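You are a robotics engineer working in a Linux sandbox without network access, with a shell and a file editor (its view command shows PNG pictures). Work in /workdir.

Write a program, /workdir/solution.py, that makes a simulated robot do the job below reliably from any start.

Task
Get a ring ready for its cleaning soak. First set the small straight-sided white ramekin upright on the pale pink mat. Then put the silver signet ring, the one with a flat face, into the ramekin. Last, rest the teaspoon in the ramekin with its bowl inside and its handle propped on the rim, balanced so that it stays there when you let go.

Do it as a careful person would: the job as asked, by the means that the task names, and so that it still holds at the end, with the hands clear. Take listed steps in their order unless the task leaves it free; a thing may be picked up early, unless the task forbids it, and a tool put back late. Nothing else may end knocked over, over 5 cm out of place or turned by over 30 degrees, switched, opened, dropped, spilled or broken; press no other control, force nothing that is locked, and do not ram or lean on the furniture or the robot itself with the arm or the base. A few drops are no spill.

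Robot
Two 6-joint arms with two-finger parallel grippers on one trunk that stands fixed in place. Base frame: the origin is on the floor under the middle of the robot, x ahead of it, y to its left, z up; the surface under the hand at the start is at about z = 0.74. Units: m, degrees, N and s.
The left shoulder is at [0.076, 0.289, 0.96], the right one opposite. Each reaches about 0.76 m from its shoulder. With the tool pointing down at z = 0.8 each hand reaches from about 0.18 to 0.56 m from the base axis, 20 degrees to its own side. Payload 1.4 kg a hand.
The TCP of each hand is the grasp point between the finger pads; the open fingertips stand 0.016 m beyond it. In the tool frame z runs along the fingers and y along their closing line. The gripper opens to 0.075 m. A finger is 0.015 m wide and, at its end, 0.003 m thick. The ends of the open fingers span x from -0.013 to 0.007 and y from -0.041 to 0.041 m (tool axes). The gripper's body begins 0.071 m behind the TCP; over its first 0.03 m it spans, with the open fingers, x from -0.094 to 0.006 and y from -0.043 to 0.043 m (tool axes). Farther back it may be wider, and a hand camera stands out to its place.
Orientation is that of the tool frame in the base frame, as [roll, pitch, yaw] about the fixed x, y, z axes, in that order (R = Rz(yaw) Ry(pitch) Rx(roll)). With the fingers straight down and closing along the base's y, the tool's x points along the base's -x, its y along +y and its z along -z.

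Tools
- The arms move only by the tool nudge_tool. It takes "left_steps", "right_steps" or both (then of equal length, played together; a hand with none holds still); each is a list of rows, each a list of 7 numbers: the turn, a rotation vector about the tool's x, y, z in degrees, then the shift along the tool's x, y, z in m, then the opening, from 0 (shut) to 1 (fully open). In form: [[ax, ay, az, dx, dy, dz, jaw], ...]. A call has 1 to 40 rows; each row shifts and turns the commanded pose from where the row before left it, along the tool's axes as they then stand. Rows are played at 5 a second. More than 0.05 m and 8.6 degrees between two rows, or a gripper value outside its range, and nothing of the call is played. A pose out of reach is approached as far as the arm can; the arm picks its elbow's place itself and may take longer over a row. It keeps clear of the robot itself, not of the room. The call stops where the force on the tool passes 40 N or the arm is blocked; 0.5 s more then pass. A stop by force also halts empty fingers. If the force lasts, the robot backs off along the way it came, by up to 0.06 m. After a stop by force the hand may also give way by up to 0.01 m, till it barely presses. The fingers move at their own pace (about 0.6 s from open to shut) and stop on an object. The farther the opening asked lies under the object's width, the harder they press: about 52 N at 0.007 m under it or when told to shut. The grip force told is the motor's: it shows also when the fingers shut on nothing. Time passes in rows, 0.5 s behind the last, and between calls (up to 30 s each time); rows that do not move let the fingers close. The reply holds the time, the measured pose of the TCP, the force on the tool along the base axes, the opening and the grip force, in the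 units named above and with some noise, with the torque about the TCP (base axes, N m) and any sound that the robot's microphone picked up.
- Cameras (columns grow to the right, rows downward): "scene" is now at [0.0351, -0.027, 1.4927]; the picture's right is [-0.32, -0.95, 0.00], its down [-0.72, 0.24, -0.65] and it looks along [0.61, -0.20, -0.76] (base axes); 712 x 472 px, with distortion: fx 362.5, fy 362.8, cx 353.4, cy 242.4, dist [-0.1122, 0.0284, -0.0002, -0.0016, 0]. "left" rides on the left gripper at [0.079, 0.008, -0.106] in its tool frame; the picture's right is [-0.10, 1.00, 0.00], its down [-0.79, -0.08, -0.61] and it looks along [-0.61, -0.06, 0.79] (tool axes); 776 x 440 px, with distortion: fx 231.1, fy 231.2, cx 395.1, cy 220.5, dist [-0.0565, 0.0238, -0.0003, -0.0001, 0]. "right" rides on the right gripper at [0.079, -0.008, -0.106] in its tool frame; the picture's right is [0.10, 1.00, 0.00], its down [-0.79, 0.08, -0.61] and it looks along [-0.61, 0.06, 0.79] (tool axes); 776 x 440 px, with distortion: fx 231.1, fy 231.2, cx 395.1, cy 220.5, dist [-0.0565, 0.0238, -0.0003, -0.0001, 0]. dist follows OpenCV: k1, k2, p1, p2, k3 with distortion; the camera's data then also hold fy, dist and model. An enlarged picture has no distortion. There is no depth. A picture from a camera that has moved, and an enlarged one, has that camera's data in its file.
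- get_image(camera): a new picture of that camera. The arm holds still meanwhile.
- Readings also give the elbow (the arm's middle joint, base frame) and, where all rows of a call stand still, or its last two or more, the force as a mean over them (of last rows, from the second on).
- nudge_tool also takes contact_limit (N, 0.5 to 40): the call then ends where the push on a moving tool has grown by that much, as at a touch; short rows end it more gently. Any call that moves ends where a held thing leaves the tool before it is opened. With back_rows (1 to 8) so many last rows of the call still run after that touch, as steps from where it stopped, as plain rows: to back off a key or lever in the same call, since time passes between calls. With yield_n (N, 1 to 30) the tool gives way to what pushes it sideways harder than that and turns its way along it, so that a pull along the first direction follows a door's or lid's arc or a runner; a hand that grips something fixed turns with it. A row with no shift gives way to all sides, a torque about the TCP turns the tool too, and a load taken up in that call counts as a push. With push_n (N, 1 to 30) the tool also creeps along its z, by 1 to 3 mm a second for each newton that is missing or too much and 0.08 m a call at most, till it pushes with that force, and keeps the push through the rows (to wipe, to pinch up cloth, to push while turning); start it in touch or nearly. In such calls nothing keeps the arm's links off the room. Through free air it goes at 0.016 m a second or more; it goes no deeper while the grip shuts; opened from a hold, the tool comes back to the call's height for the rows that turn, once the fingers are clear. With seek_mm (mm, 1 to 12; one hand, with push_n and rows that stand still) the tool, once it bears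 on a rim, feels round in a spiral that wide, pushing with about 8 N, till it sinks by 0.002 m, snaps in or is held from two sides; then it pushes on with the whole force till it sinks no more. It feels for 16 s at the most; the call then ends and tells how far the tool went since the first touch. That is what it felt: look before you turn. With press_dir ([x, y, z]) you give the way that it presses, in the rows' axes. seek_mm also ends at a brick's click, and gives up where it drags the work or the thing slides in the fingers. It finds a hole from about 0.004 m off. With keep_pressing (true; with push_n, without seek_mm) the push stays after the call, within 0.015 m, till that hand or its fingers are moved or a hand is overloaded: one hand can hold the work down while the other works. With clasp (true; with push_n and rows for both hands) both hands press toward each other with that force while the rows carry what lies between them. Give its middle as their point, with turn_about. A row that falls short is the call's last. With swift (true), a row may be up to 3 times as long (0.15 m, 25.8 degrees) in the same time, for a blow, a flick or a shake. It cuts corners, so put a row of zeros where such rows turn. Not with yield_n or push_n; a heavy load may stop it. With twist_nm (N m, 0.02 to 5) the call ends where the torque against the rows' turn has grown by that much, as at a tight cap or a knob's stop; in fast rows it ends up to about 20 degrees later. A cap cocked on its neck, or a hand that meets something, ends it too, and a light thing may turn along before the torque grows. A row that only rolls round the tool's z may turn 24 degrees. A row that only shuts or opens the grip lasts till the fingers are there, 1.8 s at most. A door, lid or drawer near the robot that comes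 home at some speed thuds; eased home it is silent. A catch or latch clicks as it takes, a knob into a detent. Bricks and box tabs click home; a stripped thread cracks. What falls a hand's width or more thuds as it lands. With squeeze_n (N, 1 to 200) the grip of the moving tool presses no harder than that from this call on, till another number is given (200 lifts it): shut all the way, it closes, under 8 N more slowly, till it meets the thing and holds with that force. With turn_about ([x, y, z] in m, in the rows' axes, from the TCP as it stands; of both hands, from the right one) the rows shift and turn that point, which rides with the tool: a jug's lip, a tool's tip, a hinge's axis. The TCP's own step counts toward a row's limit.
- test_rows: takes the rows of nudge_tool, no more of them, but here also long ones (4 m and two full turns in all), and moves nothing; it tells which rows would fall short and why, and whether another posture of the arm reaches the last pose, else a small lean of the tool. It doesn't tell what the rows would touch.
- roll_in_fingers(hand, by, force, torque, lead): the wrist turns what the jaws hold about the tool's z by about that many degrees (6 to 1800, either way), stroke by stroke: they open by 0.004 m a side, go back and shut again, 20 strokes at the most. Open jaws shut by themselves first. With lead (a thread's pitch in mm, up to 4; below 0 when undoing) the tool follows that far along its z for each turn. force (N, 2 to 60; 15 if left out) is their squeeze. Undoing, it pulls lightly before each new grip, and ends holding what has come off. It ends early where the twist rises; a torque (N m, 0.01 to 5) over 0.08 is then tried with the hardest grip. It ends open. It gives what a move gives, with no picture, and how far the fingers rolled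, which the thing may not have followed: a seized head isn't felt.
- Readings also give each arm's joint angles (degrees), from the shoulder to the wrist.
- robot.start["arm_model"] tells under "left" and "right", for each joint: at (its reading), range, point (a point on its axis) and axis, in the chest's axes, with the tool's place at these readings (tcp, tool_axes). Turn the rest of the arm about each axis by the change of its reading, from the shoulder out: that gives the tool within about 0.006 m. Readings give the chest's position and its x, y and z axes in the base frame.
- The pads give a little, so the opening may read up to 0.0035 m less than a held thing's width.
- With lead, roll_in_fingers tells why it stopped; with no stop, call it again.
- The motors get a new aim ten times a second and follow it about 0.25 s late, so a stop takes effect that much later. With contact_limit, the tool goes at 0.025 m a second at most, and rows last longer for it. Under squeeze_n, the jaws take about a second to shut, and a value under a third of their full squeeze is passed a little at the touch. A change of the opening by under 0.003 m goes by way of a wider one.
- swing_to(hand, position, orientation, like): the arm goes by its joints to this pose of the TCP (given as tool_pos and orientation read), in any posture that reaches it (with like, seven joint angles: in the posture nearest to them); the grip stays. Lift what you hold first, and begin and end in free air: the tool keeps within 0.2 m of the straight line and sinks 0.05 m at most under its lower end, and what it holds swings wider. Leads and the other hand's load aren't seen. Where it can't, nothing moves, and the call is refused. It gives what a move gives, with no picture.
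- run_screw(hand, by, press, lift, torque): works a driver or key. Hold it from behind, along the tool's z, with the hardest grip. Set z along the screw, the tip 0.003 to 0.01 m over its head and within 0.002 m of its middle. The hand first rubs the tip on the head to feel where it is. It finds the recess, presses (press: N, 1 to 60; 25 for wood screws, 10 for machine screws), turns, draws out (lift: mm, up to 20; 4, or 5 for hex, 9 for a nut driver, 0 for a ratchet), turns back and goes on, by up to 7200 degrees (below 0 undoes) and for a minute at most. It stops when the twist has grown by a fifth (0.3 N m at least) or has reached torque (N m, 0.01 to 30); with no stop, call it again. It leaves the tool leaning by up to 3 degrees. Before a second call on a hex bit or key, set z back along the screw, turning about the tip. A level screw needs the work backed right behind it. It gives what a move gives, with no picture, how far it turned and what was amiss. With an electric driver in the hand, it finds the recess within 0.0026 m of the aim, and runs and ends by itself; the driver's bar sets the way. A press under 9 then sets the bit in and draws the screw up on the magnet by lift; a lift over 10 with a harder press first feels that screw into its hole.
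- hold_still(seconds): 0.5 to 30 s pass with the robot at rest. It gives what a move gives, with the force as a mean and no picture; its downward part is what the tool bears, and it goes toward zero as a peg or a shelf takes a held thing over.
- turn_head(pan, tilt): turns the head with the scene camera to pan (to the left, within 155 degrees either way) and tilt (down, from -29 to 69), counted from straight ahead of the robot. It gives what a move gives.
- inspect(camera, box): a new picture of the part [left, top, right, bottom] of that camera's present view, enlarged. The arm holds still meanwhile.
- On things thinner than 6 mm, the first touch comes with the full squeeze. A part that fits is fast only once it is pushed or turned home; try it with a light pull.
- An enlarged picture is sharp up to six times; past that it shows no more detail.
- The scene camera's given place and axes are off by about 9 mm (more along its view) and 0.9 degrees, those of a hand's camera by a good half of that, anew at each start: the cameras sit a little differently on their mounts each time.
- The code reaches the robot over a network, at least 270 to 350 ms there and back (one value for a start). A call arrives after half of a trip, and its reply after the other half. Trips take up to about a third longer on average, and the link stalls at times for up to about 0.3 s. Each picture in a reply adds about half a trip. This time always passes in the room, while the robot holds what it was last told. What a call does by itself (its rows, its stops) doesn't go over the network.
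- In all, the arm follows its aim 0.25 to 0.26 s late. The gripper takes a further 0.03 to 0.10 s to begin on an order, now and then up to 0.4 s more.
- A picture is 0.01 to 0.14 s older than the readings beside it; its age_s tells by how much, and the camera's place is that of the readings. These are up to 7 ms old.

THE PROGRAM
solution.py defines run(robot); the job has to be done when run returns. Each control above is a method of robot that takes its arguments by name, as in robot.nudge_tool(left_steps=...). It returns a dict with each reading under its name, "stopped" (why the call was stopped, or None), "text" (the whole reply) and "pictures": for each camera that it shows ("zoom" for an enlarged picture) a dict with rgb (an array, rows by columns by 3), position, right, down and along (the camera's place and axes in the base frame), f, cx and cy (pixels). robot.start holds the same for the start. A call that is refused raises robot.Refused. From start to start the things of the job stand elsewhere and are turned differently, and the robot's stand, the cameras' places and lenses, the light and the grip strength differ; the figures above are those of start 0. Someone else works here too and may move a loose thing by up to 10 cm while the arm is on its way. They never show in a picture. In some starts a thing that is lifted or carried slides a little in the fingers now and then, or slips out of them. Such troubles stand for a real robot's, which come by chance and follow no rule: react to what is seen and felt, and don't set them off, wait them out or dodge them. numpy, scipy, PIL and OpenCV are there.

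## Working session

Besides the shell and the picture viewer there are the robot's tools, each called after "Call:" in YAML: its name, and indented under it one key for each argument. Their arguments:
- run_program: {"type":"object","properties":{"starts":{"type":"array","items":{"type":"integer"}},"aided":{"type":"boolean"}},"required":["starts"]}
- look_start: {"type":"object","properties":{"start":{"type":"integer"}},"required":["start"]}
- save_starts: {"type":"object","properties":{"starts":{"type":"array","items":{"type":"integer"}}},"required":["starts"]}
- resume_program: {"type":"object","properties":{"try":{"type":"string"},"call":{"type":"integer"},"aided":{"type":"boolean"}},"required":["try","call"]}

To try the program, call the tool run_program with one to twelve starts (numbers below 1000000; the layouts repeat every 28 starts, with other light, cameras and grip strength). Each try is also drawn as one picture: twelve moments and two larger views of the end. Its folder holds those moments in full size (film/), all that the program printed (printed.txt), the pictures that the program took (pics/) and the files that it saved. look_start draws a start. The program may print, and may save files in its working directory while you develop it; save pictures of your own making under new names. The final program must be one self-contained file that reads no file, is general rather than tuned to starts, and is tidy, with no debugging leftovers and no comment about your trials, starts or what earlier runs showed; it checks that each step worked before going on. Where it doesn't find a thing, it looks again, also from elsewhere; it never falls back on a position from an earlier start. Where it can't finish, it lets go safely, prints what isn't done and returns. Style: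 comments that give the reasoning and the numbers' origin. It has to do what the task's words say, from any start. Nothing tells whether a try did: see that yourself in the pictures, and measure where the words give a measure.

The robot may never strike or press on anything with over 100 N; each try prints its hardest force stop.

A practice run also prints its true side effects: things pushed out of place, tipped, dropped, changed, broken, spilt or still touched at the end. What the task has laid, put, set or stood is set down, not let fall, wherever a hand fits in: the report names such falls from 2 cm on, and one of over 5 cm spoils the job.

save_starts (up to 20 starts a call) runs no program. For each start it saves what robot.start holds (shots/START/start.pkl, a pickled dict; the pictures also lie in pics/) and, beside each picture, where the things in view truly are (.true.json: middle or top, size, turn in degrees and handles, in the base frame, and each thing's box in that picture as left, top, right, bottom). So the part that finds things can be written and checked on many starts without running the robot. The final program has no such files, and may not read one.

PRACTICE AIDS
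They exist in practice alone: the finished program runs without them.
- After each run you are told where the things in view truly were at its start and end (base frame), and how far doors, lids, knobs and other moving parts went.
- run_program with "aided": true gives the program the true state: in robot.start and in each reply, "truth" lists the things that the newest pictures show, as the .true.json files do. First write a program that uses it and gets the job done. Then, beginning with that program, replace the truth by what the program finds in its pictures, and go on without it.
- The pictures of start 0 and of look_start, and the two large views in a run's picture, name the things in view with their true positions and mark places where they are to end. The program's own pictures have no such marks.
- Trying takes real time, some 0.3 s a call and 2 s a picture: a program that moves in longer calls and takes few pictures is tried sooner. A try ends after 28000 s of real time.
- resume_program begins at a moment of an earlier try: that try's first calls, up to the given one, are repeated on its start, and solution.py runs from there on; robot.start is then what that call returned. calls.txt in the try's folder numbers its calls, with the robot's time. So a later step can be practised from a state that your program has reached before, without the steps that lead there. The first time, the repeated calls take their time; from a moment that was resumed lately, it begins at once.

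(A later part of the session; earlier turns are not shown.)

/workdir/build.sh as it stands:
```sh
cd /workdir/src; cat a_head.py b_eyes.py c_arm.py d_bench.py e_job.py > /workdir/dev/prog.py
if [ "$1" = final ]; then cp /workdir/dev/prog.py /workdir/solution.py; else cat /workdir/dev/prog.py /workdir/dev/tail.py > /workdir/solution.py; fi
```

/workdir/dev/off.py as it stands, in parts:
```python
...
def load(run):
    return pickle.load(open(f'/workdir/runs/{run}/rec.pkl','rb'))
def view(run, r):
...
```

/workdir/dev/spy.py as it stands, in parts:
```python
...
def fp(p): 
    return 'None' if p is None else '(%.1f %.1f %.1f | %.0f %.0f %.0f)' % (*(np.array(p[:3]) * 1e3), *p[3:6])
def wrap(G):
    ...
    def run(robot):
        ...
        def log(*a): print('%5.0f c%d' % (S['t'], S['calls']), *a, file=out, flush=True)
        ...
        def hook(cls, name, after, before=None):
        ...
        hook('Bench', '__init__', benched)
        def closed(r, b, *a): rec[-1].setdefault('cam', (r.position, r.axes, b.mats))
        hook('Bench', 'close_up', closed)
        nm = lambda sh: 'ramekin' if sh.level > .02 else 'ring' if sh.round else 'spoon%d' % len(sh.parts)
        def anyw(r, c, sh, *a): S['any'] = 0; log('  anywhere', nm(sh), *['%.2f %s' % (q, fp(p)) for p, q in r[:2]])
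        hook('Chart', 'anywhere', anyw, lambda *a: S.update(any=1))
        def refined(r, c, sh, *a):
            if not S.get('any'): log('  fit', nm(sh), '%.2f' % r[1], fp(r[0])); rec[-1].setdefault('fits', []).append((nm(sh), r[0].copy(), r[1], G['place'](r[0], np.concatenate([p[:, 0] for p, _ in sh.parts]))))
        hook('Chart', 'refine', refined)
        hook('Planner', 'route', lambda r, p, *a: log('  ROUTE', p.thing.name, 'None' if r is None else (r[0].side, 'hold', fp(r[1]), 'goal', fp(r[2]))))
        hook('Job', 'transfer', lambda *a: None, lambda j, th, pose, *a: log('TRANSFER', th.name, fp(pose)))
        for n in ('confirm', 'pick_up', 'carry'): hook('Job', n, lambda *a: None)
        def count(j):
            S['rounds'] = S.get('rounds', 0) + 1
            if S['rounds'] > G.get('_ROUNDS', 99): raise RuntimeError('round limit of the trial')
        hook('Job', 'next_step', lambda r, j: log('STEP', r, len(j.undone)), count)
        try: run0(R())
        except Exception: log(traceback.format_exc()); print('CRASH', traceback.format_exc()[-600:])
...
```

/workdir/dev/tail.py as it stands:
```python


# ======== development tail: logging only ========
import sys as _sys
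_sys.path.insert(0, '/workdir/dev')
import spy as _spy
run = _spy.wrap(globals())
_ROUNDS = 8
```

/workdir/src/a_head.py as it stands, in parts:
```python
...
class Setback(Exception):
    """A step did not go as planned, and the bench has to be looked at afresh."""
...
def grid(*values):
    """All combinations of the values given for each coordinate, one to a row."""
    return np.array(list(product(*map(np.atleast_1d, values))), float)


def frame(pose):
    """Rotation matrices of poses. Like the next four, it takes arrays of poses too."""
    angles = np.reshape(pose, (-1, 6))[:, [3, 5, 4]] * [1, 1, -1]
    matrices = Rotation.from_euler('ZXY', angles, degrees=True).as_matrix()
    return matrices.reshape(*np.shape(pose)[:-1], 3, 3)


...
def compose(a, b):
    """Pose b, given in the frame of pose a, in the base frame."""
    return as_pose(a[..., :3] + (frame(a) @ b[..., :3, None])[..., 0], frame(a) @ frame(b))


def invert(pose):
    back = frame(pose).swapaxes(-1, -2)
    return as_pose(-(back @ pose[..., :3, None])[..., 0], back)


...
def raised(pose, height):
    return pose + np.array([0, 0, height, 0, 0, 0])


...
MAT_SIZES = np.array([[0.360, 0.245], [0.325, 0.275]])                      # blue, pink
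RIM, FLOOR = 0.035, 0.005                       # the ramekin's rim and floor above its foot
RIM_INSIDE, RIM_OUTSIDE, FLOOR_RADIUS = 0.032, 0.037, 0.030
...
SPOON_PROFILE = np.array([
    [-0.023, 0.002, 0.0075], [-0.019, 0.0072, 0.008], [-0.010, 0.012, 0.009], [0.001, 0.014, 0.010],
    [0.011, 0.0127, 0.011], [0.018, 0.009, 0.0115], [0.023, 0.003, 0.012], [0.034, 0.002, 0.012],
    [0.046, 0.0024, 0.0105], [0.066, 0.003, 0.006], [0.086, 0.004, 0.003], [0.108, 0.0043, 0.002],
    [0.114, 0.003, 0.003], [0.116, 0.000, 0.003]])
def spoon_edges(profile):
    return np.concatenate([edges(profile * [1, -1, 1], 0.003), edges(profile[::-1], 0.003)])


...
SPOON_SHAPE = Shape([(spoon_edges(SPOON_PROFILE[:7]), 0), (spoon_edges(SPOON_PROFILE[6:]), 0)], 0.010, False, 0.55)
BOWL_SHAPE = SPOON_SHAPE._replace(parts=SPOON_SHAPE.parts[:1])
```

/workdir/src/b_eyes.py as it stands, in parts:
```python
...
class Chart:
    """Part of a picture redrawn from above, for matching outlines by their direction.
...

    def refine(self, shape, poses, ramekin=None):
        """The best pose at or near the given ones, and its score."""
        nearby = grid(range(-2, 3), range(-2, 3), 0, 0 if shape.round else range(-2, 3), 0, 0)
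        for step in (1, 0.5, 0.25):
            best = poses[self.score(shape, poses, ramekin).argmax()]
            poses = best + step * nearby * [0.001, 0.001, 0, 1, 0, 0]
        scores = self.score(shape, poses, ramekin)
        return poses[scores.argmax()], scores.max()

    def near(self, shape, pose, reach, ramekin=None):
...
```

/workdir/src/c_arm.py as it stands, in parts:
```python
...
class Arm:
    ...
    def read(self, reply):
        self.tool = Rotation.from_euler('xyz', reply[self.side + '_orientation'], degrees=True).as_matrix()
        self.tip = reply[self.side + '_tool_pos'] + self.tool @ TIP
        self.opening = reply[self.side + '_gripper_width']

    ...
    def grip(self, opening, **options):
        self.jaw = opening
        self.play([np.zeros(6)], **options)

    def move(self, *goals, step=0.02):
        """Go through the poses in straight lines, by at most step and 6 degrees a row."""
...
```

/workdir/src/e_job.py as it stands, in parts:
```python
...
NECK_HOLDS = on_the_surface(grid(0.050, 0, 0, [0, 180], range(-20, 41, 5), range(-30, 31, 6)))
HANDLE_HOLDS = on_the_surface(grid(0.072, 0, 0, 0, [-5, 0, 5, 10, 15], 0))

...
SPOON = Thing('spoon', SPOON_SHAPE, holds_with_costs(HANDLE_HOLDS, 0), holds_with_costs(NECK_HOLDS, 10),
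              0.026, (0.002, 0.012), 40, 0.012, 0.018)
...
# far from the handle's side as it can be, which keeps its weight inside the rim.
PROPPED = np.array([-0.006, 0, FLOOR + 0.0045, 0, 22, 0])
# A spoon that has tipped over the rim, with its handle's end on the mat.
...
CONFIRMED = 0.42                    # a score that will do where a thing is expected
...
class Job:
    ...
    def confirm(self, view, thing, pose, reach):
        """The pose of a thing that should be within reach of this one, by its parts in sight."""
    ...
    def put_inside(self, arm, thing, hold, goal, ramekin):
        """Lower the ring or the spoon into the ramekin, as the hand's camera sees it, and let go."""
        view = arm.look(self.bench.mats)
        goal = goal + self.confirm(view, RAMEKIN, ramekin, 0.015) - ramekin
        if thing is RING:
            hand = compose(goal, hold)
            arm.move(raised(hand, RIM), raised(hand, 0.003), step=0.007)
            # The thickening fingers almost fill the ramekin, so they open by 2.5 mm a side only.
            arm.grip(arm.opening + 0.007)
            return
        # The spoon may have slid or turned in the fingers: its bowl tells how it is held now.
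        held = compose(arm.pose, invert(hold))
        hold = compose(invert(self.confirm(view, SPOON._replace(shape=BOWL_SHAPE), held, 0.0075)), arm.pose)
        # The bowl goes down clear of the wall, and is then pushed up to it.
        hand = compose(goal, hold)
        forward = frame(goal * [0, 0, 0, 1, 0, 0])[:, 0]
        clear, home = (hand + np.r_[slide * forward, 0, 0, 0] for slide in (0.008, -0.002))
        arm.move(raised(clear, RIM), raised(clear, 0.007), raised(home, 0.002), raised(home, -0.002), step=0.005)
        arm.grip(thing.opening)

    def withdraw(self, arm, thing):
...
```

View /workdir/v/a.jpg

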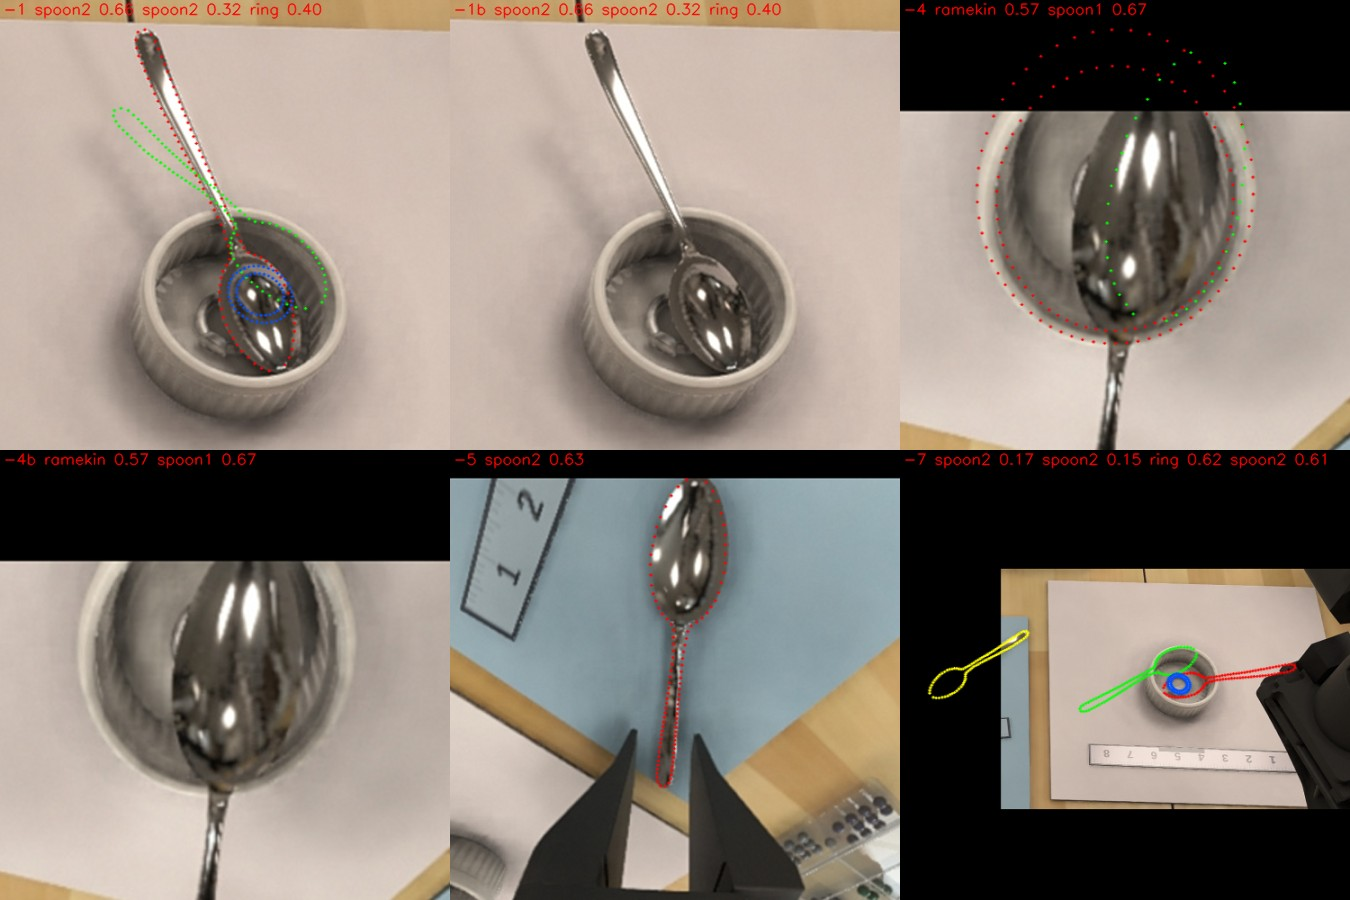

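```bash
cd /workdir; sed -n 85,90p runs/012_start15/calls.txt | cut -c1-150; cat > solution.py <<'E'
import numpy as np, cv2
from scipy.spatial.transform import Rotation as Ro
def run(robot):
    R=Ro.from_euler('xyz',robot.start['right_orientation'],degrees=True).as_matrix()
    u=np.array([np.cos(np.radians(21)),np.sin(np.radians(21)),0]); z=np.array([0,0,1.])
    def mv(ds,jaw): return robot.nudge_tool(right_steps=[[0,0,0,*map(float,R.T@d),jaw] for d in ds])
    def tr(r,tag):
        T={t['name']:t for t in r['truth']}; c=np.array(T['bead dish']['centre'])
        s=T['bead spoon']; g=T.get('silver signet ring'); d=np.array(s['centre'])-c
        print(tag,'spoon along %.1f across %.1f z %.1f tilt %s yaw %s'%(d@u*1e3,d@np.cross(z,u)*1e3,s['centre'][2]*1e3,s['tilt'],s['yaw']), 'ring',g and ((np.array(g['centre'])-c)*1e3).round().tolist(), g and g['tilt'], 'w',r.get('right_gripper_width'))
        return s
    for k in range(7):
        r=mv([0*z]*5,0.25); s=tr(r,'open')
        p=robot.inspect(camera='scene',box=[380,200,560,320])['pictures']['zoom']; cv2.imwrite('e%d.jpg'%k,p['rgb'][...,::-1])
        if s['centre'][2]<0.774 or s['tilt']<5: break
        mv([0*z]*5,0)
        r=mv([0.004*z,0.004*z,0.003*u,-0.004*z,-0.0045*z],0); tr(r,'held')
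    r=mv([0.01*z]*6,0.25); tr(r,'end')
E
```

```text
85 164.6 s nudge_tool
86 164.9 s get_image
87 168.9 s nudge_tool
88 170.4 s nudge_tool
89 172.0 s nudge_tool
90 175.5 s nudge_tool
```

Call:
resume_program:
  try: "012_start15"
  call: 87
  aided: true

```text
start 15: the program ran to its end; ended at 219 s after 29 calls; force stops 0; side effects: none; picture: runs/013_start15/film.png
truly, at the start (base frame, m): bead dish middle [0.434, -0.014, 0.761], turned 17.0 degrees; pink bead mat middle [0.388, -0.248, 0.742], turned 89.0 degrees; silver signet ring middle [0.396, 0.126, 0.748], turned 171.0 degrees; bead spoon middle [0.567, 0.111, 0.747], turned 139.0 degrees; short ruler middle [0.3, -0.235, 0.745], turned 88.0 degrees; long ruler middle [0.32, 0.118, 0.745], turned 95.0 degrees; blue bead mat middle [0.358, 0.118, 0.742], turned 89.0 degrees; spring bead stopper middle [0.417, 0.2, 0.749], turned 90.0 degrees; spring bead stopper middle [0.417, 0.26, 0.749], turned 90.0 degrees; silver loop earring middle [0.403, -0.406, 1.122], turned 90.0 degrees; silver disc earring middle [0.369, -0.459, 1.134], turned 90.0 degrees; wire script pendant middle [0.366, -0.481, 1.108], turned 90.0 degrees; far bead box lid middle [0.679, -0.06, 0.778], turned to -0.0 degrees (shut 0.0, open 115.0); purple bracelet middle [0.63, 0.345, 0.852], turned 90.0 degrees; beaded tassel earring middle [0.342, -0.511, 0.832], turned 90.0 degrees; branch earring stand middle [0.332, -0.486, 0.966], turned 90.0 degrees
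truly, at the end (base frame, m): bead dish middle [0.382, -0.229, 0.761], turned -2.0 degrees; pink bead mat middle [0.388, -0.248, 0.742], turned 89.0 degrees; silver signet ring middle [0.384, -0.229, 0.756], turned 142.0 degrees; bead spoon middle [0.433, -0.219, 0.781], turned -158.0 degrees; short ruler middle [0.3, -0.235, 0.745], turned 88.0 degrees; near bead box lid middle [0.707, -0.248, 0.778], turned to -0.0 degrees (shut 0.0, open 115.0); near bead box middle [0.707, -0.247, 0.758], turned 90.0 degrees; rear top drawer middle [0.377, -0.349, 0.609], slid to 0.0 (shut 0.0, open 0.305); far bead box lid middle [0.679, -0.06, 0.778], turned to -0.0 degrees (shut 0.0, open 115.0); far bead box middle [0.679, -0.059, 0.758], turned 90.0 degrees; branch earring stand middle [0.332, -0.486, 0.966], turned 90.0 degrees; blue bead mat middle [0.358, 0.118, 0.742], turned 89.0 degrees; long ruler middle [0.32, 0.119, 0.745], turned 95.0 degrees; low acrylic riser middle [0.593, -0.55, 0.778], turned 90.0 degrees; stepped linen easel middle [0.58, -0.532, 0.971], turned 60.0 degrees; silver link middle [0.602, -0.456, 1.078], turned to -0.1 degrees (shut 0.0, open 75.0)
truly, parts that move: far bead box lid turns from 0 (shut) to 115 (open) degrees: -0 at the start, -0 to -0 on the way, -0 at the end; rear top drawer slides from 0 (shut) to 305 (open) mm: 0 at the start, 0 to 0 on the way, 0 at the end; red link turns from 0 (shut) to 75 (open) degrees: 0 at the start, 0 to 0 on the way, 0 at the end; near bead box lid turns from 0 (shut) to 115 (open) degrees: -0 at the start, -0 to -0 on the way, -0 at the end; rear middle drawer slides from 0 (shut) to 305 (open) mm: 0 at the start, 0 to 0 on the way, 0 at the end; silver link turns from 0 (shut) to 75 (open) degrees: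 -0.1 at the start, -0.1 to -0.1 on the way, -0.1 at the end
open spoon along 40.8 across -8.2 z 779.0 tilt 20 yaw -159.0 ring [0.0, 0.0, -5.0] 0 w 0.0184
held spoon along 40.2 across -6.9 z 779.0 tilt 17 yaw -158.0 ring [1.0, 0.0, -5.0] 0 w 0.0061
open spoon along 38.9 across -7.4 z 779.0 tilt 19 yaw -158.0 ring [1.0, 0.0, -5.0] 0 w 0.0185
held spoon along 42.1 across -7.6 z 779.0 tilt 19 yaw -158.0 ring [2.0, 0.0, -5.0] 1 w 0.0069
open spoon along 42.1 across -7.6 z 779.0 tilt 19 yaw -158.0 ring [2.0, 0.0, -5.0] 0 w 0.0188
held spoon along 47.1 across -8.4 z 782.0 tilt 20 yaw -158.0 ring [2.0, 0.0, -5.0] 0 w 0.0069
open spoon along 47.1 across -8.4 z 780.0 tilt 19 yaw -158.0 ring [2.0, 0.0, -5.0] 0 w 0.0189
held spoon along 48.0 across -8.8 z 780.0 tilt 19 yaw -158.0 ring [2.0, 0.0, -5.0] 0 w 0.0066
open spoon along 48.0 across -8.8 z 780.0 tilt 19 yaw -158.0 ring [2.0, 0.0, -5.0] 0 w 0.0188
held spoon along 48.0 across -8.8 z 780.0 tilt 18 yaw -158.0 ring [2.0, 0.0, -5.0] 0 w 0.007
open spoon along 48.0 across -8.8 z 780.0 tilt 19 yaw -158.0 ring [2.0, 0.0, -5.0] 0 w 0.0191
held spoon along 51.2 across -8.9 z 781.0 tilt 19 yaw -158.0 ring [2.0, 0.0, -5.0] 0 w 0.007
open spoon along 51.2 across -8.9 z 781.0 tilt 19 yaw -159.0 ring [2.0, 0.0, -5.0] 0 w 0.0186
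held spoon along 51.2 across -8.9 z 781.0 tilt 18 yaw -159.0 ring [2.0, 0.0, -5.0] 0 w 0.0066
end spoon along 51.2 across -8.9 z 781.0 tilt 20 yaw -158.0 ring [2.0, 0.0, -5.0] 0 w 0.019
```

```bash
cd /workdir; cat > dev/ed.py <<'E'
def sub(f,a,b):
    s=open('/workdir/src/'+f).read(); assert s.count(a)==1,(f,s.count(a),a); open('/workdir/src/'+f,'w').write(s.replace(a,b))
E
python3 - <<'E'
import sys; sys.path.insert(0,'dev')
from ed import sub
sub('a_head.py',"RIM, FLOOR = 0.035, 0.005 ","RIM, FLOOR = 0.035, 0.008 ")
sub('a_head.py',"BOWL_SHAPE = SPOON_SHAPE._replace(parts=SPOON_SHAPE.parts[:1])\n","HELD_SPOON_SHAPE = SPOON_SHAPE._replace(parts=[(spoon_edges(SPOON_PROFILE[:9]), 0)])     # bowl and neck\n")
sub('b_eyes.py','''    def refine(self, shape, poses, ramekin=None):
        """The best pose at or near the given ones, and its score."""
        nearby = grid(range(-2, 3), range(-2, 3), 0, 0 if shape.round else range(-2, 3), 0, 0)
        for step in (1, 0.5, 0.25):
            best = poses[self.score(shape, poses, ramekin).argmax()]
            poses = best + step * nearby * [0.001, 0.001, 0, 1, 0, 0]
        scores = self.score(shape, poses, ramekin)
        return poses[scores.argmax()], scores.max()
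''','''    def best(self, shape, poses, ramekin=None):
        """The best of the poses, and its score."""
        scores = self.score(shape, poses, ramekin)
        return poses[scores.argmax()], scores.max()

    def refine(self, shape, poses, ramekin=None):
        """The best pose at or near the given ones, and its score."""
        nearby = grid(range(-2, 3), range(-2, 3), 0, 0 if shape.round else range(-2, 3), 0, 0)
        for step in (1, 0.5, 0.25):
            poses = self.best(shape, poses, ramekin)[0] + step * nearby * [0.001, 0.001, 0, 1, 0, 0]
        return self.best(shape, poses, ramekin)
''')
sub('e_job.py',"grid(0.072, 0, 0, 0, [-5, 0, 5, 10, 15], 0)","grid(0.064, 0, 0, 0, [-5, 0, 5, 10, 15], 0)")
sub('e_job.py',"PROPPED = np.array([-0.006, 0, FLOOR + 0.0045, 0, 22, 0])","PROPPED = np.array([-0.005, 0, FLOOR + 0.004, 0, 19, 0])")
sub('e_job.py',"arm.move(raised(hand, RIM), raised(hand, 0.003), step=0.007)","arm.move(raised(hand, RIM), raised(hand, 0.001), step=0.007)")
sub('e_job.py','''        # The spoon may have slid or turned in the fingers: its bowl tells how it is held now.
        held = compose(arm.pose, invert(hold))
        hold = compose(invert(self.confirm(view, SPOON._replace(shape=BOWL_SHAPE), held, 0.0075)), arm.pose)
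        # The bowl goes down clear of the wall, and is then pushed up to it.
        hand = compose(goal, hold)
        forward = frame(goal * [0, 0, 0, 1, 0, 0])[:, 0]
        clear, home = (hand + np.r_[slide * forward, 0, 0, 0] for slide in (0.008, -0.002))
        arm.move(raised(clear, RIM), raised(clear, 0.007), raised(home, 0.002), raised(home, -0.002), step=0.005)
        arm.grip(thing.opening)
''','''        # The bowl goes down 7 mm short of its place, clear of the wall, and moves up to that at the bottom.
        home = compose(goal, self.spoon_hold(arm, view, hold))
        clear = home + np.r_[0.007 * frame(goal * [0, 0, 0, 1, 0, 0])[:, 0], 0, 0, 0]
        arm.move(raised(clear, RIM), raised(clear, 0.010), raised(home, 0.004), raised(home, -0.001), step=0.005)
        arm.grip(thing.opening)

    @staticmethod
    def spoon_hold(arm, view, hold):
        """How the spoon is held now. Between flat pads it can slide and droop, but hardly swerve."""
        slips = grid(np.arange(-0.012, 0.0121, 0.001), [-0.001, 0, 0.001], 0, range(-3, 4), range(-8, 25, 4), 0)
        poses = compose(arm.pose, compose(slips, invert(hold)))
        middle = poses.mean(0)
        pose, score = Chart(view, middle, 0.08, middle[2] + SPOON_SHAPE.level).best(HELD_SPOON_SHAPE, poses)
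        if score < CONFIRMED:
            raise Setback('the spoon has shifted in the fingers')
        return compose(invert(pose), arm.pose)
''')
s=open('dev/spy.py').read()
s=s.replace("        hook('Chart', 'refine', refined)\n","""        def rin(*a): S['depth'] = 1
        def rout(r, *a): S['depth'] = 0; refined(r, *a)
        hook('Chart', 'refine', rout, rin)
        hook('Chart', 'best', lambda r, *a: S.get('depth') or refined(r, *a))
        hook('Job', 'spoon_hold', lambda r, *a: log('  HOLD', fp(r)))
""")
open('dev/spy.py','w').write(s)
E
sed -i 's/_ROUNDS = 8/_ROUNDS = 10/' dev/tail.py; bash build.sh; cat > /tmp/t.py <<'E'
import sys; sys.path.insert(0,'/workdir/dev')
from off import *
run='012_start15'; R=load(run); r=R[31]; v=view(run,r)
class A: pose=r['cam'][2]
print(P.Job.spoon_hold(A,v,np.array([.072,0,0,0,0,0])))
E
python3 /tmp/t.py
```

```text
[ 0.074   0.001   0.0001  0.9976  3.9994 -0.0698]
```

Call:
run_program:
  starts: [0,6,26,9]
  aided: true

```text
start 0: the program ran to its end; ended at 142 s after 78 calls; force stops 0; side effects: none; picture: runs/014_start0/film.png
truly, at the start (base frame, m): bead dish middle [0.469, -0.054, 0.761], turned 84.0 degrees; pink bead mat middle [0.438, -0.298, 0.742], turned 89.0 degrees; silver signet ring middle [0.428, 0.15, 0.748], turned -99.0 degrees; bead spoon middle [0.668, 0.096, 0.747], turned 158.0 degrees; long ruler middle [0.37, 0.068, 0.745], turned 95.0 degrees; blue bead mat middle [0.408, 0.068, 0.742], turned 89.0 degrees; short ruler middle [0.35, -0.285, 0.745], turned 88.0 degrees; spring bead stopper middle [0.467, 0.15, 0.749], turned 90.0 degrees; spring bead stopper middle [0.467, 0.21, 0.749], turned 90.0 degrees; silver loop earring middle [0.453, -0.456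, 1.122], turned 90.0 degrees; silver disc earring middle [0.419, -0.509, 1.134], turned 90.0 degrees; wire script pendant middle [0.416, -0.531, 1.108], turned 90.0 degrees; purple bracelet middle [0.68, 0.295, 0.852], turned 90.0 degrees; beaded tassel earring middle [0.392, -0.561, 0.832], turned 90.0 degrees; branch earring stand middle [0.382, -0.536, 0.966], turned 90.0 degrees; bracelet arm middle [0.68, 0.27, 0.81], turned 90.0 degrees
truly, at the end (base frame, m): bead dish middle [0.443, -0.267, 0.761], turned 69.0 degrees; pink bead mat middle [0.438, -0.298, 0.742], turned 89.0 degrees; silver signet ring middle [0.444, -0.268, 0.756], turned -145.0 degrees; bead spoon middle [0.48, -0.267, 0.778], turned 180.0 degrees; short ruler middle [0.35, -0.286, 0.745], turned 88.0 degrees; silver loop earring middle [0.453, -0.456, 1.122], turned 90.0 degrees; silver disc earring middle [0.419, -0.509, 1.134], turned 90.0 degrees; wire script pendant middle [0.416, -0.531, 1.108], turned 90.0 degrees; beaded tassel earring middle [0.392, -0.561, 0.832], turned 90.0 degrees; branch earring stand middle [0.382, -0.536, 0.966], turned 90.0 degrees; ultrasonic cleaner plug middle [0.282, 0.78, 0.835], turned 90.0 degrees; measuring jug middle [0.51, 0.54, 0.812], turned 30.0 degrees
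truly, parts that move: rear top drawer slides from 0 (shut) to 305 (open) mm: 0 at the start, 0 to 0 on the way, 0 at the end
Done: the ramekin is on the pink mat, with the ring in it and the spoon propped on its rim.

start 6: the program ran to its end; ended at 58 s after 33 calls; force stops 0; side effects: none; picture: runs/014_start6/film.png
truly, at the start (base frame, m): bead dish middle [0.219, 0.201, 0.763], turned 152.0 degrees; pink bead mat middle [0.414, 0.064, 0.742], turned 133.0 degrees; silver signet ring middle [0.224, 0.336, 0.748], turned -143.0 degrees; bead spoon middle [0.342, 0.564, 0.747], turned -137.0 degrees; short ruler middle [0.344, 0.01, 0.745], turned 133.0 degrees; blue bead mat middle [0.134, 0.301, 0.742], turned 134.0 degrees; far bead box lid middle [0.487, 0.402, 0.778], turned to -0.0 degrees (shut 0.0, open 115.0); long ruler middle [0.107, 0.275, 0.745], turned 140.0 degrees; silver loop earring middle [0.537, -0.038, 1.122], turned 135.0 degrees; far bead box middle [0.487, 0.403, 0.758], turned 135.0 degrees; silver disc earring middle [0.55, -0.099, 1.134], turned 135.0 degrees; wire script pendant middle [0.564, -0.117, 1.108], turned 135.0 degrees; purple bracelet middle [0.166, 0.654, 0.852], turned 135.0 degrees; beaded tassel earring middle [0.567, -0.155, 0.832], turned 135.0 degrees; branch earring stand middle [0.543, -0.145, 0.966], turned 135.0 degrees; bracelet arm middle [0.184, 0.636, 0.81], turned 135.0 degrees
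truly, at the end (base frame, m): bead dish middle [0.219, 0.201, 0.763], turned 152.0 degrees; pink bead mat middle [0.414, 0.064, 0.742], turned 133.0 degrees; silver signet ring middle [0.224, 0.336, 0.748], turned -143.0 degrees; bead spoon middle [0.342, 0.564, 0.747], turned -137.0 degrees; blue bead mat middle [0.134, 0.301, 0.742], turned 134.0 degrees; navy blue bead middle [0.352, 0.379, 0.748], turned 67.0 degrees; navy blue bead middle [0.359, 0.372, 0.748], turned -177.0 degrees; navy blue bead middle [0.359, 0.386, 0.748], turned 25.0 degrees; navy blue bead middle [0.366, 0.365, 0.748], turned -17.0 degrees; navy blue bead middle [0.367, 0.379, 0.748], turned -23.0 degrees; navy blue bead middle [0.374, 0.358, 0.748], turned -57.0 degrees; navy blue bead middle [0.373, 0.372, 0.748], turned -10.0 degrees; navy blue bead middle [0.374, 0.387, 0.748], turned -25.0 degrees; purple bracelet middle [0.166, 0.654, 0.852], turned 135.0 degrees; grey bead middle [0.382, 0.336, 0.748], turned -81.0 degrees; navy blue bead middle [0.381, 0.38, 0.748], turned 174.0 degrees
truly, parts that move: far bead box lid turns from 0 (shut) to 115 (open) degrees: -0 at the start, -0 to -0 on the way, -0 at the end; rear top drawer slides from 0 (shut) to 305 (open) mm: 0 at the start, 0 to 0 on the way, 0 at the end; near bead box lid turns from 0 (shut) to 115 (open) degrees: -0 at the start, -0 to -0 on the way, -0 at the end
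Looking again, as the ramekin is not where it was.
Looking again, as the ramekin is not where it was.
Looking again, as row 1 steps farther than a row can; nothing moved.
Looking again, as row 1 steps farther than a row can; nothing moved.
Looking again, as row 1 steps farther than a row can; nothing moved.
Looking again, as row 1 steps farther than a row can; nothing moved.
Looking again, as row 1 steps farther than a row can; nothing moved.
Looking again, as row 1 steps farther than a row can; nothing moved.
Looking again, as row 1 steps farther than a row can; nothing moved.
Looking again, as row 1 steps farther than a row can; nothing moved.
CRASH Traceback (most recent call last):
  File "/workdir/dev/spy.py", line 76, in run
    try: run0(R())
         ~~~~^^^^^
  File "solution.py", line 1037, in run
    if job.next_step():
       ~~~~~~~~~~~~~^^
  File "/workdir/dev/spy.py", line 35, in g
    if before: before(*a, **k)
               ~~~~~~^^^^^^^^^
  File "/workdir/dev/spy.py", line 74, in count
    if S['rounds'] > G.get('_ROUNDS', 99): raise RuntimeError('round limit of the trial')
                                           ^^^^^^^^^^^^^^^^^^^^^^^^^^^^^^^^^^^^^^^^^^^^^^
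RuntimeError: round limit of the trial

start 26: the program ran to its end; ended at 191 s after 104 calls; force stops 0; side effects: none; picture: runs/014_start26/film.png
truly, at the start (base frame, m): bead dish middle [0.343, 0.061, 0.763], turned -56.0 degrees; pink bead mat middle [0.368, -0.204, 0.742], turned 179.0 degrees; silver signet ring middle [0.448, 0.122, 0.748], turned 153.0 degrees; bead spoon middle [0.658, 0.159, 0.747], turned 30.0 degrees; long ruler middle [0.32, 0.118, 0.745], turned 95.0 degrees; blue bead mat middle [0.358, 0.118, 0.742], turned 89.0 degrees; spring bead stopper middle [0.417, 0.2, 0.749], turned 90.0 degrees; spring bead stopper middle [0.417, 0.26, 0.749], turned 90.0 degrees; short ruler middle [0.357, -0.292, 0.745], turned 179.0 degrees; silver loop earring middle [0.403, -0.406, 1.122], turned 90.0 degrees; silver disc earring middle [0.369, -0.459, 1.134], turned 90.0 degrees; wire script pendant middle [0.366, -0.481, 1.108], turned 90.0 degrees
truly, at the end (base frame, m): bead dish middle [0.364, -0.184, 0.761], turned -84.0 degrees; pink bead mat middle [0.368, -0.204, 0.742], turned 179.0 degrees; silver signet ring middle [0.367, -0.183, 0.756], turned 103.0 degrees; bead spoon middle [0.4, -0.175, 0.778], turned -164.0 degrees; short ruler middle [0.357, -0.292, 0.745], turned 179.0 degrees; silver loop earring middle [0.403, -0.406, 1.122], turned 90.0 degrees; silver disc earring middle [0.369, -0.459, 1.134], turned 90.0 degrees; wire script pendant middle [0.366, -0.481, 1.108], turned 90.0 degrees; beaded tassel earring middle [0.342, -0.511, 0.832], turned 90.0 degrees; branch earring stand middle [0.332, -0.486, 0.966], turned 90.0 degrees; spring bead stopper middle [0.416, 0.26, 0.749],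 turned 90.0 degrees; long ruler middle [0.319, 0.119, 0.745], turned 95.0 degrees; measuring jug middle [0.46, 0.59, 0.812], turned 30.0 degrees; rear top drawer middle [0.377, -0.349, 0.609], slid to 0.0 (shut 0.0, open 0.305); spring bead stopper middle [0.416, 0.2, 0.749], turned 90.0 degrees; blue bead mat middle [0.357, 0.118, 0.742], turned 89.0 degrees
truly, parts that move: rear top drawer slides from 0 (shut) to 305 (open) mm: 0 at the start, 0 to 0 on the way, 0 at the end
Looking again, as the ring is not where it was.
Looking again, as the right arm stopped: stopped in row 1 (right hand): the held thing left the tool; the commanded pose is now the measured one.
Done: the ramekin is on the pink mat, with the ring in it and the spoon propped on its rim.

start 9: the program ran to its end; ended at 145 s after 77 calls; force stops 0; side effects: bead box b was pushed out of place; bead box a was pushed out of place; picture: runs/014_start9/film.png
truly, at the start (base frame, m): bead dish middle [0.425, -0.019, 0.761], turned 25.0 degrees; pink bead mat middle [0.388, -0.248, 0.742], turned 89.0 degrees; silver signet ring middle [0.379, 0.1, 0.748], turned -44.0 degrees; bead spoon middle [0.588, 0.096, 0.747], turned 160.0 degrees; long ruler middle [0.32, 0.118, 0.745], turned 95.0 degrees; blue bead mat middle [0.358, 0.118, 0.742], turned 89.0 degrees; spring bead stopper middle [0.417, 0.2, 0.749], turned 90.0 degrees; spring bead stopper middle [0.417, 0.26, 0.749], turned 90.0 degrees; short ruler middle [0.3, -0.235, 0.745], turned 88.0 degrees; silver loop earring middle [0.403, -0.406, 1.122], turned 90.0 degrees; purple bracelet middle [0.63, 0.345, 0.852], turned 90.0 degrees; silver disc earring middle [0.369, -0.459, 1.134], turned 90.0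 degrees; wire script pendant middle [0.366, -0.481, 1.108], turned 90.0 degrees; bracelet arm middle [0.63, 0.32, 0.81], turned 90.0 degrees
truly, at the end (base frame, m): bead dish middle [0.384, -0.228, 0.761], turned 12.0 degrees; pink bead mat middle [0.388, -0.248, 0.742], turned 88.0 degrees; silver signet ring middle [0.383, -0.227, 0.756], turned -91.0 degrees; bead spoon middle [0.42, -0.217, 0.778], turned -162.0 degrees; short ruler middle [0.3, -0.236, 0.745], turned 88.0 degrees; silver loop earring middle [0.403, -0.406, 1.122], turned 90.0 degrees; silver disc earring middle [0.369, -0.459, 1.134], turned 90.0 degrees; wire script pendant middle [0.366, -0.481, 1.108], turned 90.0 degrees; beaded tassel earring middle [0.342, -0.511, 0.832], turned 90.0 degrees; branch earring stand middle [0.332, -0.486, 0.966], turned 90.0 degrees; spring bead stopper middle [0.417, 0.26, 0.749], turned 90.0 degrees; long ruler middle [0.32, 0.118, 0.745], turned 95.0 degrees; rear top drawer middle [0.377, -0.349, 0.609], slid to 0.0 (shut 0.0, open 0.305); measuring jug middle [0.46, 0.59, 0.812], turned 30.0 degrees; spring bead stopper middle [0.417, 0.2, 0.749], turned 90.0 degrees; blue bead mat middle [0.358, 0.118, 0.742], turned 89.0 degrees
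truly, parts that move: rear top drawer slides from 0 (shut) to 305 (open) mm: 0 at the start, 0 to 0 on the way, 0 at the end; far bead box lid turns from 0 (shut) to 115 (open) degrees: -0 at the start, -0 to -0 on the way, -0 at the end; near bead box lid turns from 0 (shut) to 115 (open) degrees: -0 at the start, -0 to -0 on the way, -0 at the end
Done: the ramekin is on the pink mat, with the ring in it and the spoon propped on its rim.
```

```bash
cd /workdir; tail -qn1 runs/014_*/out.txt; grep -v "  pic " runs/014_start6/out.txt | cut -c1-170 | head -60
```

```text
  139 c78 END real 355 s
  188 c104 END real 511 s
   54 c33 END real 129 s
  142 c77 END real 511 s
    0 c0       TRUE ramekin (0.219, 0.201, 0.763) 152.0 3
    0 c0       TRUE ring (0.224, 0.336, 0.748) -143.0 0
    0 c0       TRUE spoon (0.342, 0.564, 0.747) -137.0 0
    4 c1   move left (123.0 407.8 954.6 | 60 -0 -0) err (0.6 -0.4 -0.4 | 0 -0 -0) F [0.9, -2.5, -1.8] w 0.0203
    8 c2   move right (173.9 -257.4 953.1 | 20 -1 0) err (-3.5 -0.1 -1.9 | 0 -1 0) F [-4.1, 0.1, -2.7] w 0.02
   10 c4 BENCH 275 (130.6 240.1 744.0 | 44 0 0) (411.7 84.7 744.0 | 133 0 0)
   10 c4   locate left 226 shift [-2.5 21.2  0.5] skew [ 2.3  3.4 -0.6]
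   10 c4   locate right 258 shift [-1.7 19.1 -3.7] skew [-0.3  0.4 -3.4]
   10 c5   anywhere ramekin 0.82 (216.7 221.1 744.0 | 0 0 0) 0.35 (209.0 214.5 744.0 | 0 0 0)
   10 c5   fit ramekin 0.82 (216.7 221.1 744.0 | 0 0 0)
   10 c5 TRANSFER ramekin (216.7 221.1 744.0 | 0 0 0)
   10 c5   ROUTE ramekin ('right', 'hold', '(33.0 -0.0 14.0 | 90 20 0)', 'goal', '(391.7 94.7 744.0 | 315 0 0)')
   17 c6   move right (249.9 219.1 826.7 | 90 20 0) err (0.2 -2.0 -2.3 | -0 -0 0) F [-6.2, -12.4, -0.9] w 0.0751
   17 c7   locate right 106 shift [ -1.4  22.  -20.3] skew [-0.4 -0.5 -3.5]
   17 c7   fit ramekin 0.30 (228.7 221.1 744.0 | 0 0 0)
   17 c7   SETBACK in confirm the ramekin is not where it was
   19 c8   move right (250.0 221.1 817.9 | 90 19 -1) err (-0.2 -1.0 -1.1 | 0 -0 -0) F [0.4, 2.4, -1.2] w 0.0751
   25 c9   move right (177.4 -259.5 953.3 | 20 -0 -0) err (0.0 -2.2 -1.7 | 0 -0 -0) F [-2.2, 2.3, -3.0] w 0.0199
   25 c10 BENCH 275 (130.6 240.1 744.0 | 44 0 0) (411.7 84.7 744.0 | 133 0 0)
   25 c11   anywhere ramekin 0.82 (216.8 221.1 744.0 | 0 0 0) 0.35 (209.0 214.5 744.0 | 0 0 0)
   25 c11   fit ramekin 0.82 (216.8 221.1 744.0 | 0 0 0)
   25 c11 TRANSFER ramekin (216.8 221.1 744.0 | 0 0 0)
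   25 c11   ROUTE ramekin ('right', 'hold', '(33.0 -0.0 14.0 | 90 20 0)', 'goal', '(391.7 94.7 744.0 | 315 0 0)')
   32 c12   move right (249.4 219.5 826.7 | 90 20 0) err (-0.3 -1.6 -2.3 | -0 -0 0) F [-5.7, -12.0, -0.6] w 0.0748
   32 c13   locate right 120 shift [ -2.   21.9 -20.4] skew [-0.6 -0.3 -3.4]
   32 c13   fit ramekin 0.33 (225.8 221.6 744.0 | 0 0 0)
   32 c13   SETBACK in confirm the ramekin is not where it was
   38 c14   move right (176.0 -259.6 953.2 | 20 -1 -0) err (-1.4 -2.3 -1.8 | 0 -1 -0) F [-3.2, 0.6, -1.9] w 0.02
   38 c15 BENCH 275 (130.9 240.0 744.0 | 44 0 0) (412.0 84.7 744.0 | 134 0 0)
   38 c16   anywhere ramekin 0.83 (217.0 221.4 744.0 | 0 0 0) 0.36 (209.3 214.4 744.0 | 0 0 0)
   38 c17   anywhere ramekin 0.85 (217.0 221.2 744.0 | 0 0 0) 0.33 (208.8 214.8 744.0 | 0 0 0)
   38 c18   anywhere ramekin 0.67 (216.5 221.9 744.0 | 0 0 0) 0.34 (213.3 668.7 744.0 | 0 0 0)
   38 c19   anywhere ramekin 0.25 (666.1 286.8 744.0 | 0 0 0) 0.21 (645.6 283.4 744.0 | 0 0 0)
   38 c20   anywhere ramekin 0.33 (213.5 669.9 744.0 | 0 0 0) 0.23 (385.7 398.3 744.0 | 0 0 0)
   48 c21   move left (262.4 198.0 860.8 | -27 0 0) err (1.0 -0.6 0.8 | -0 0 0) F [-0.1, -0.7, 2.3] w 0.075
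   48 c22   locate left 169 shift [ 2.3 31.3 -0.1] skew [ 4.4  1.5 -0.1]
   53 c23   move left (122.2 409.1 954.5 | 60 -0 0) err (-0.2 0.8 -0.5 | -0 -0 0) F [2.1, -0.2, -0.1] w 0.0203
   53 c23   anywhere ramekin 0.79 (218.6 222.6 744.0 | 0 0 0) 0.24 (151.9 210.4 744.0 | 0 0 0)
   54 c24   TEXT left hand out of reach, approached as far as the arm can: row 3 (row 3: the arm would meet the robot's body; short by 0.004 m and 2.0 degrees)
   54 c24   move left (128.6 377.5 950.0 | 44 -0 -0) err (-40.4 169.7 90.0 | 85 -0 -0) F [0.7, 2.3, 1.7] w 0.0747
   54 c25   locate left 212 shift [-1.9 17.3 -1.4] skew [-0.7  3.8 -0.6]
   54 c33 Traceback (most recent call last):
  File "/workdir/dev/spy.py", line 76, in run
    try: run0(R())
         ~~~~^^^^^
  File "solution.py", line 1037, in run
    if job.next_step():
       ~~~~~~~~~~~~~^^
  File "/workdir/dev/spy.py", line 35, in g
    if before: before(*a, **k)
               ~~~~~~^^^^^^^^^
  File "/workdir/dev/spy.py", line 74, in count
    if S['rounds'] > G.get('_ROUNDS', 99): raise RuntimeError('round limit of the trial')
                                           ^^^^^^^^^^^^^^^^^^^^^^^^^^^^^^^^^^^^^^^^^^^^^^
RuntimeError: round limit of the trial

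   54 c33 END real 129 s
```

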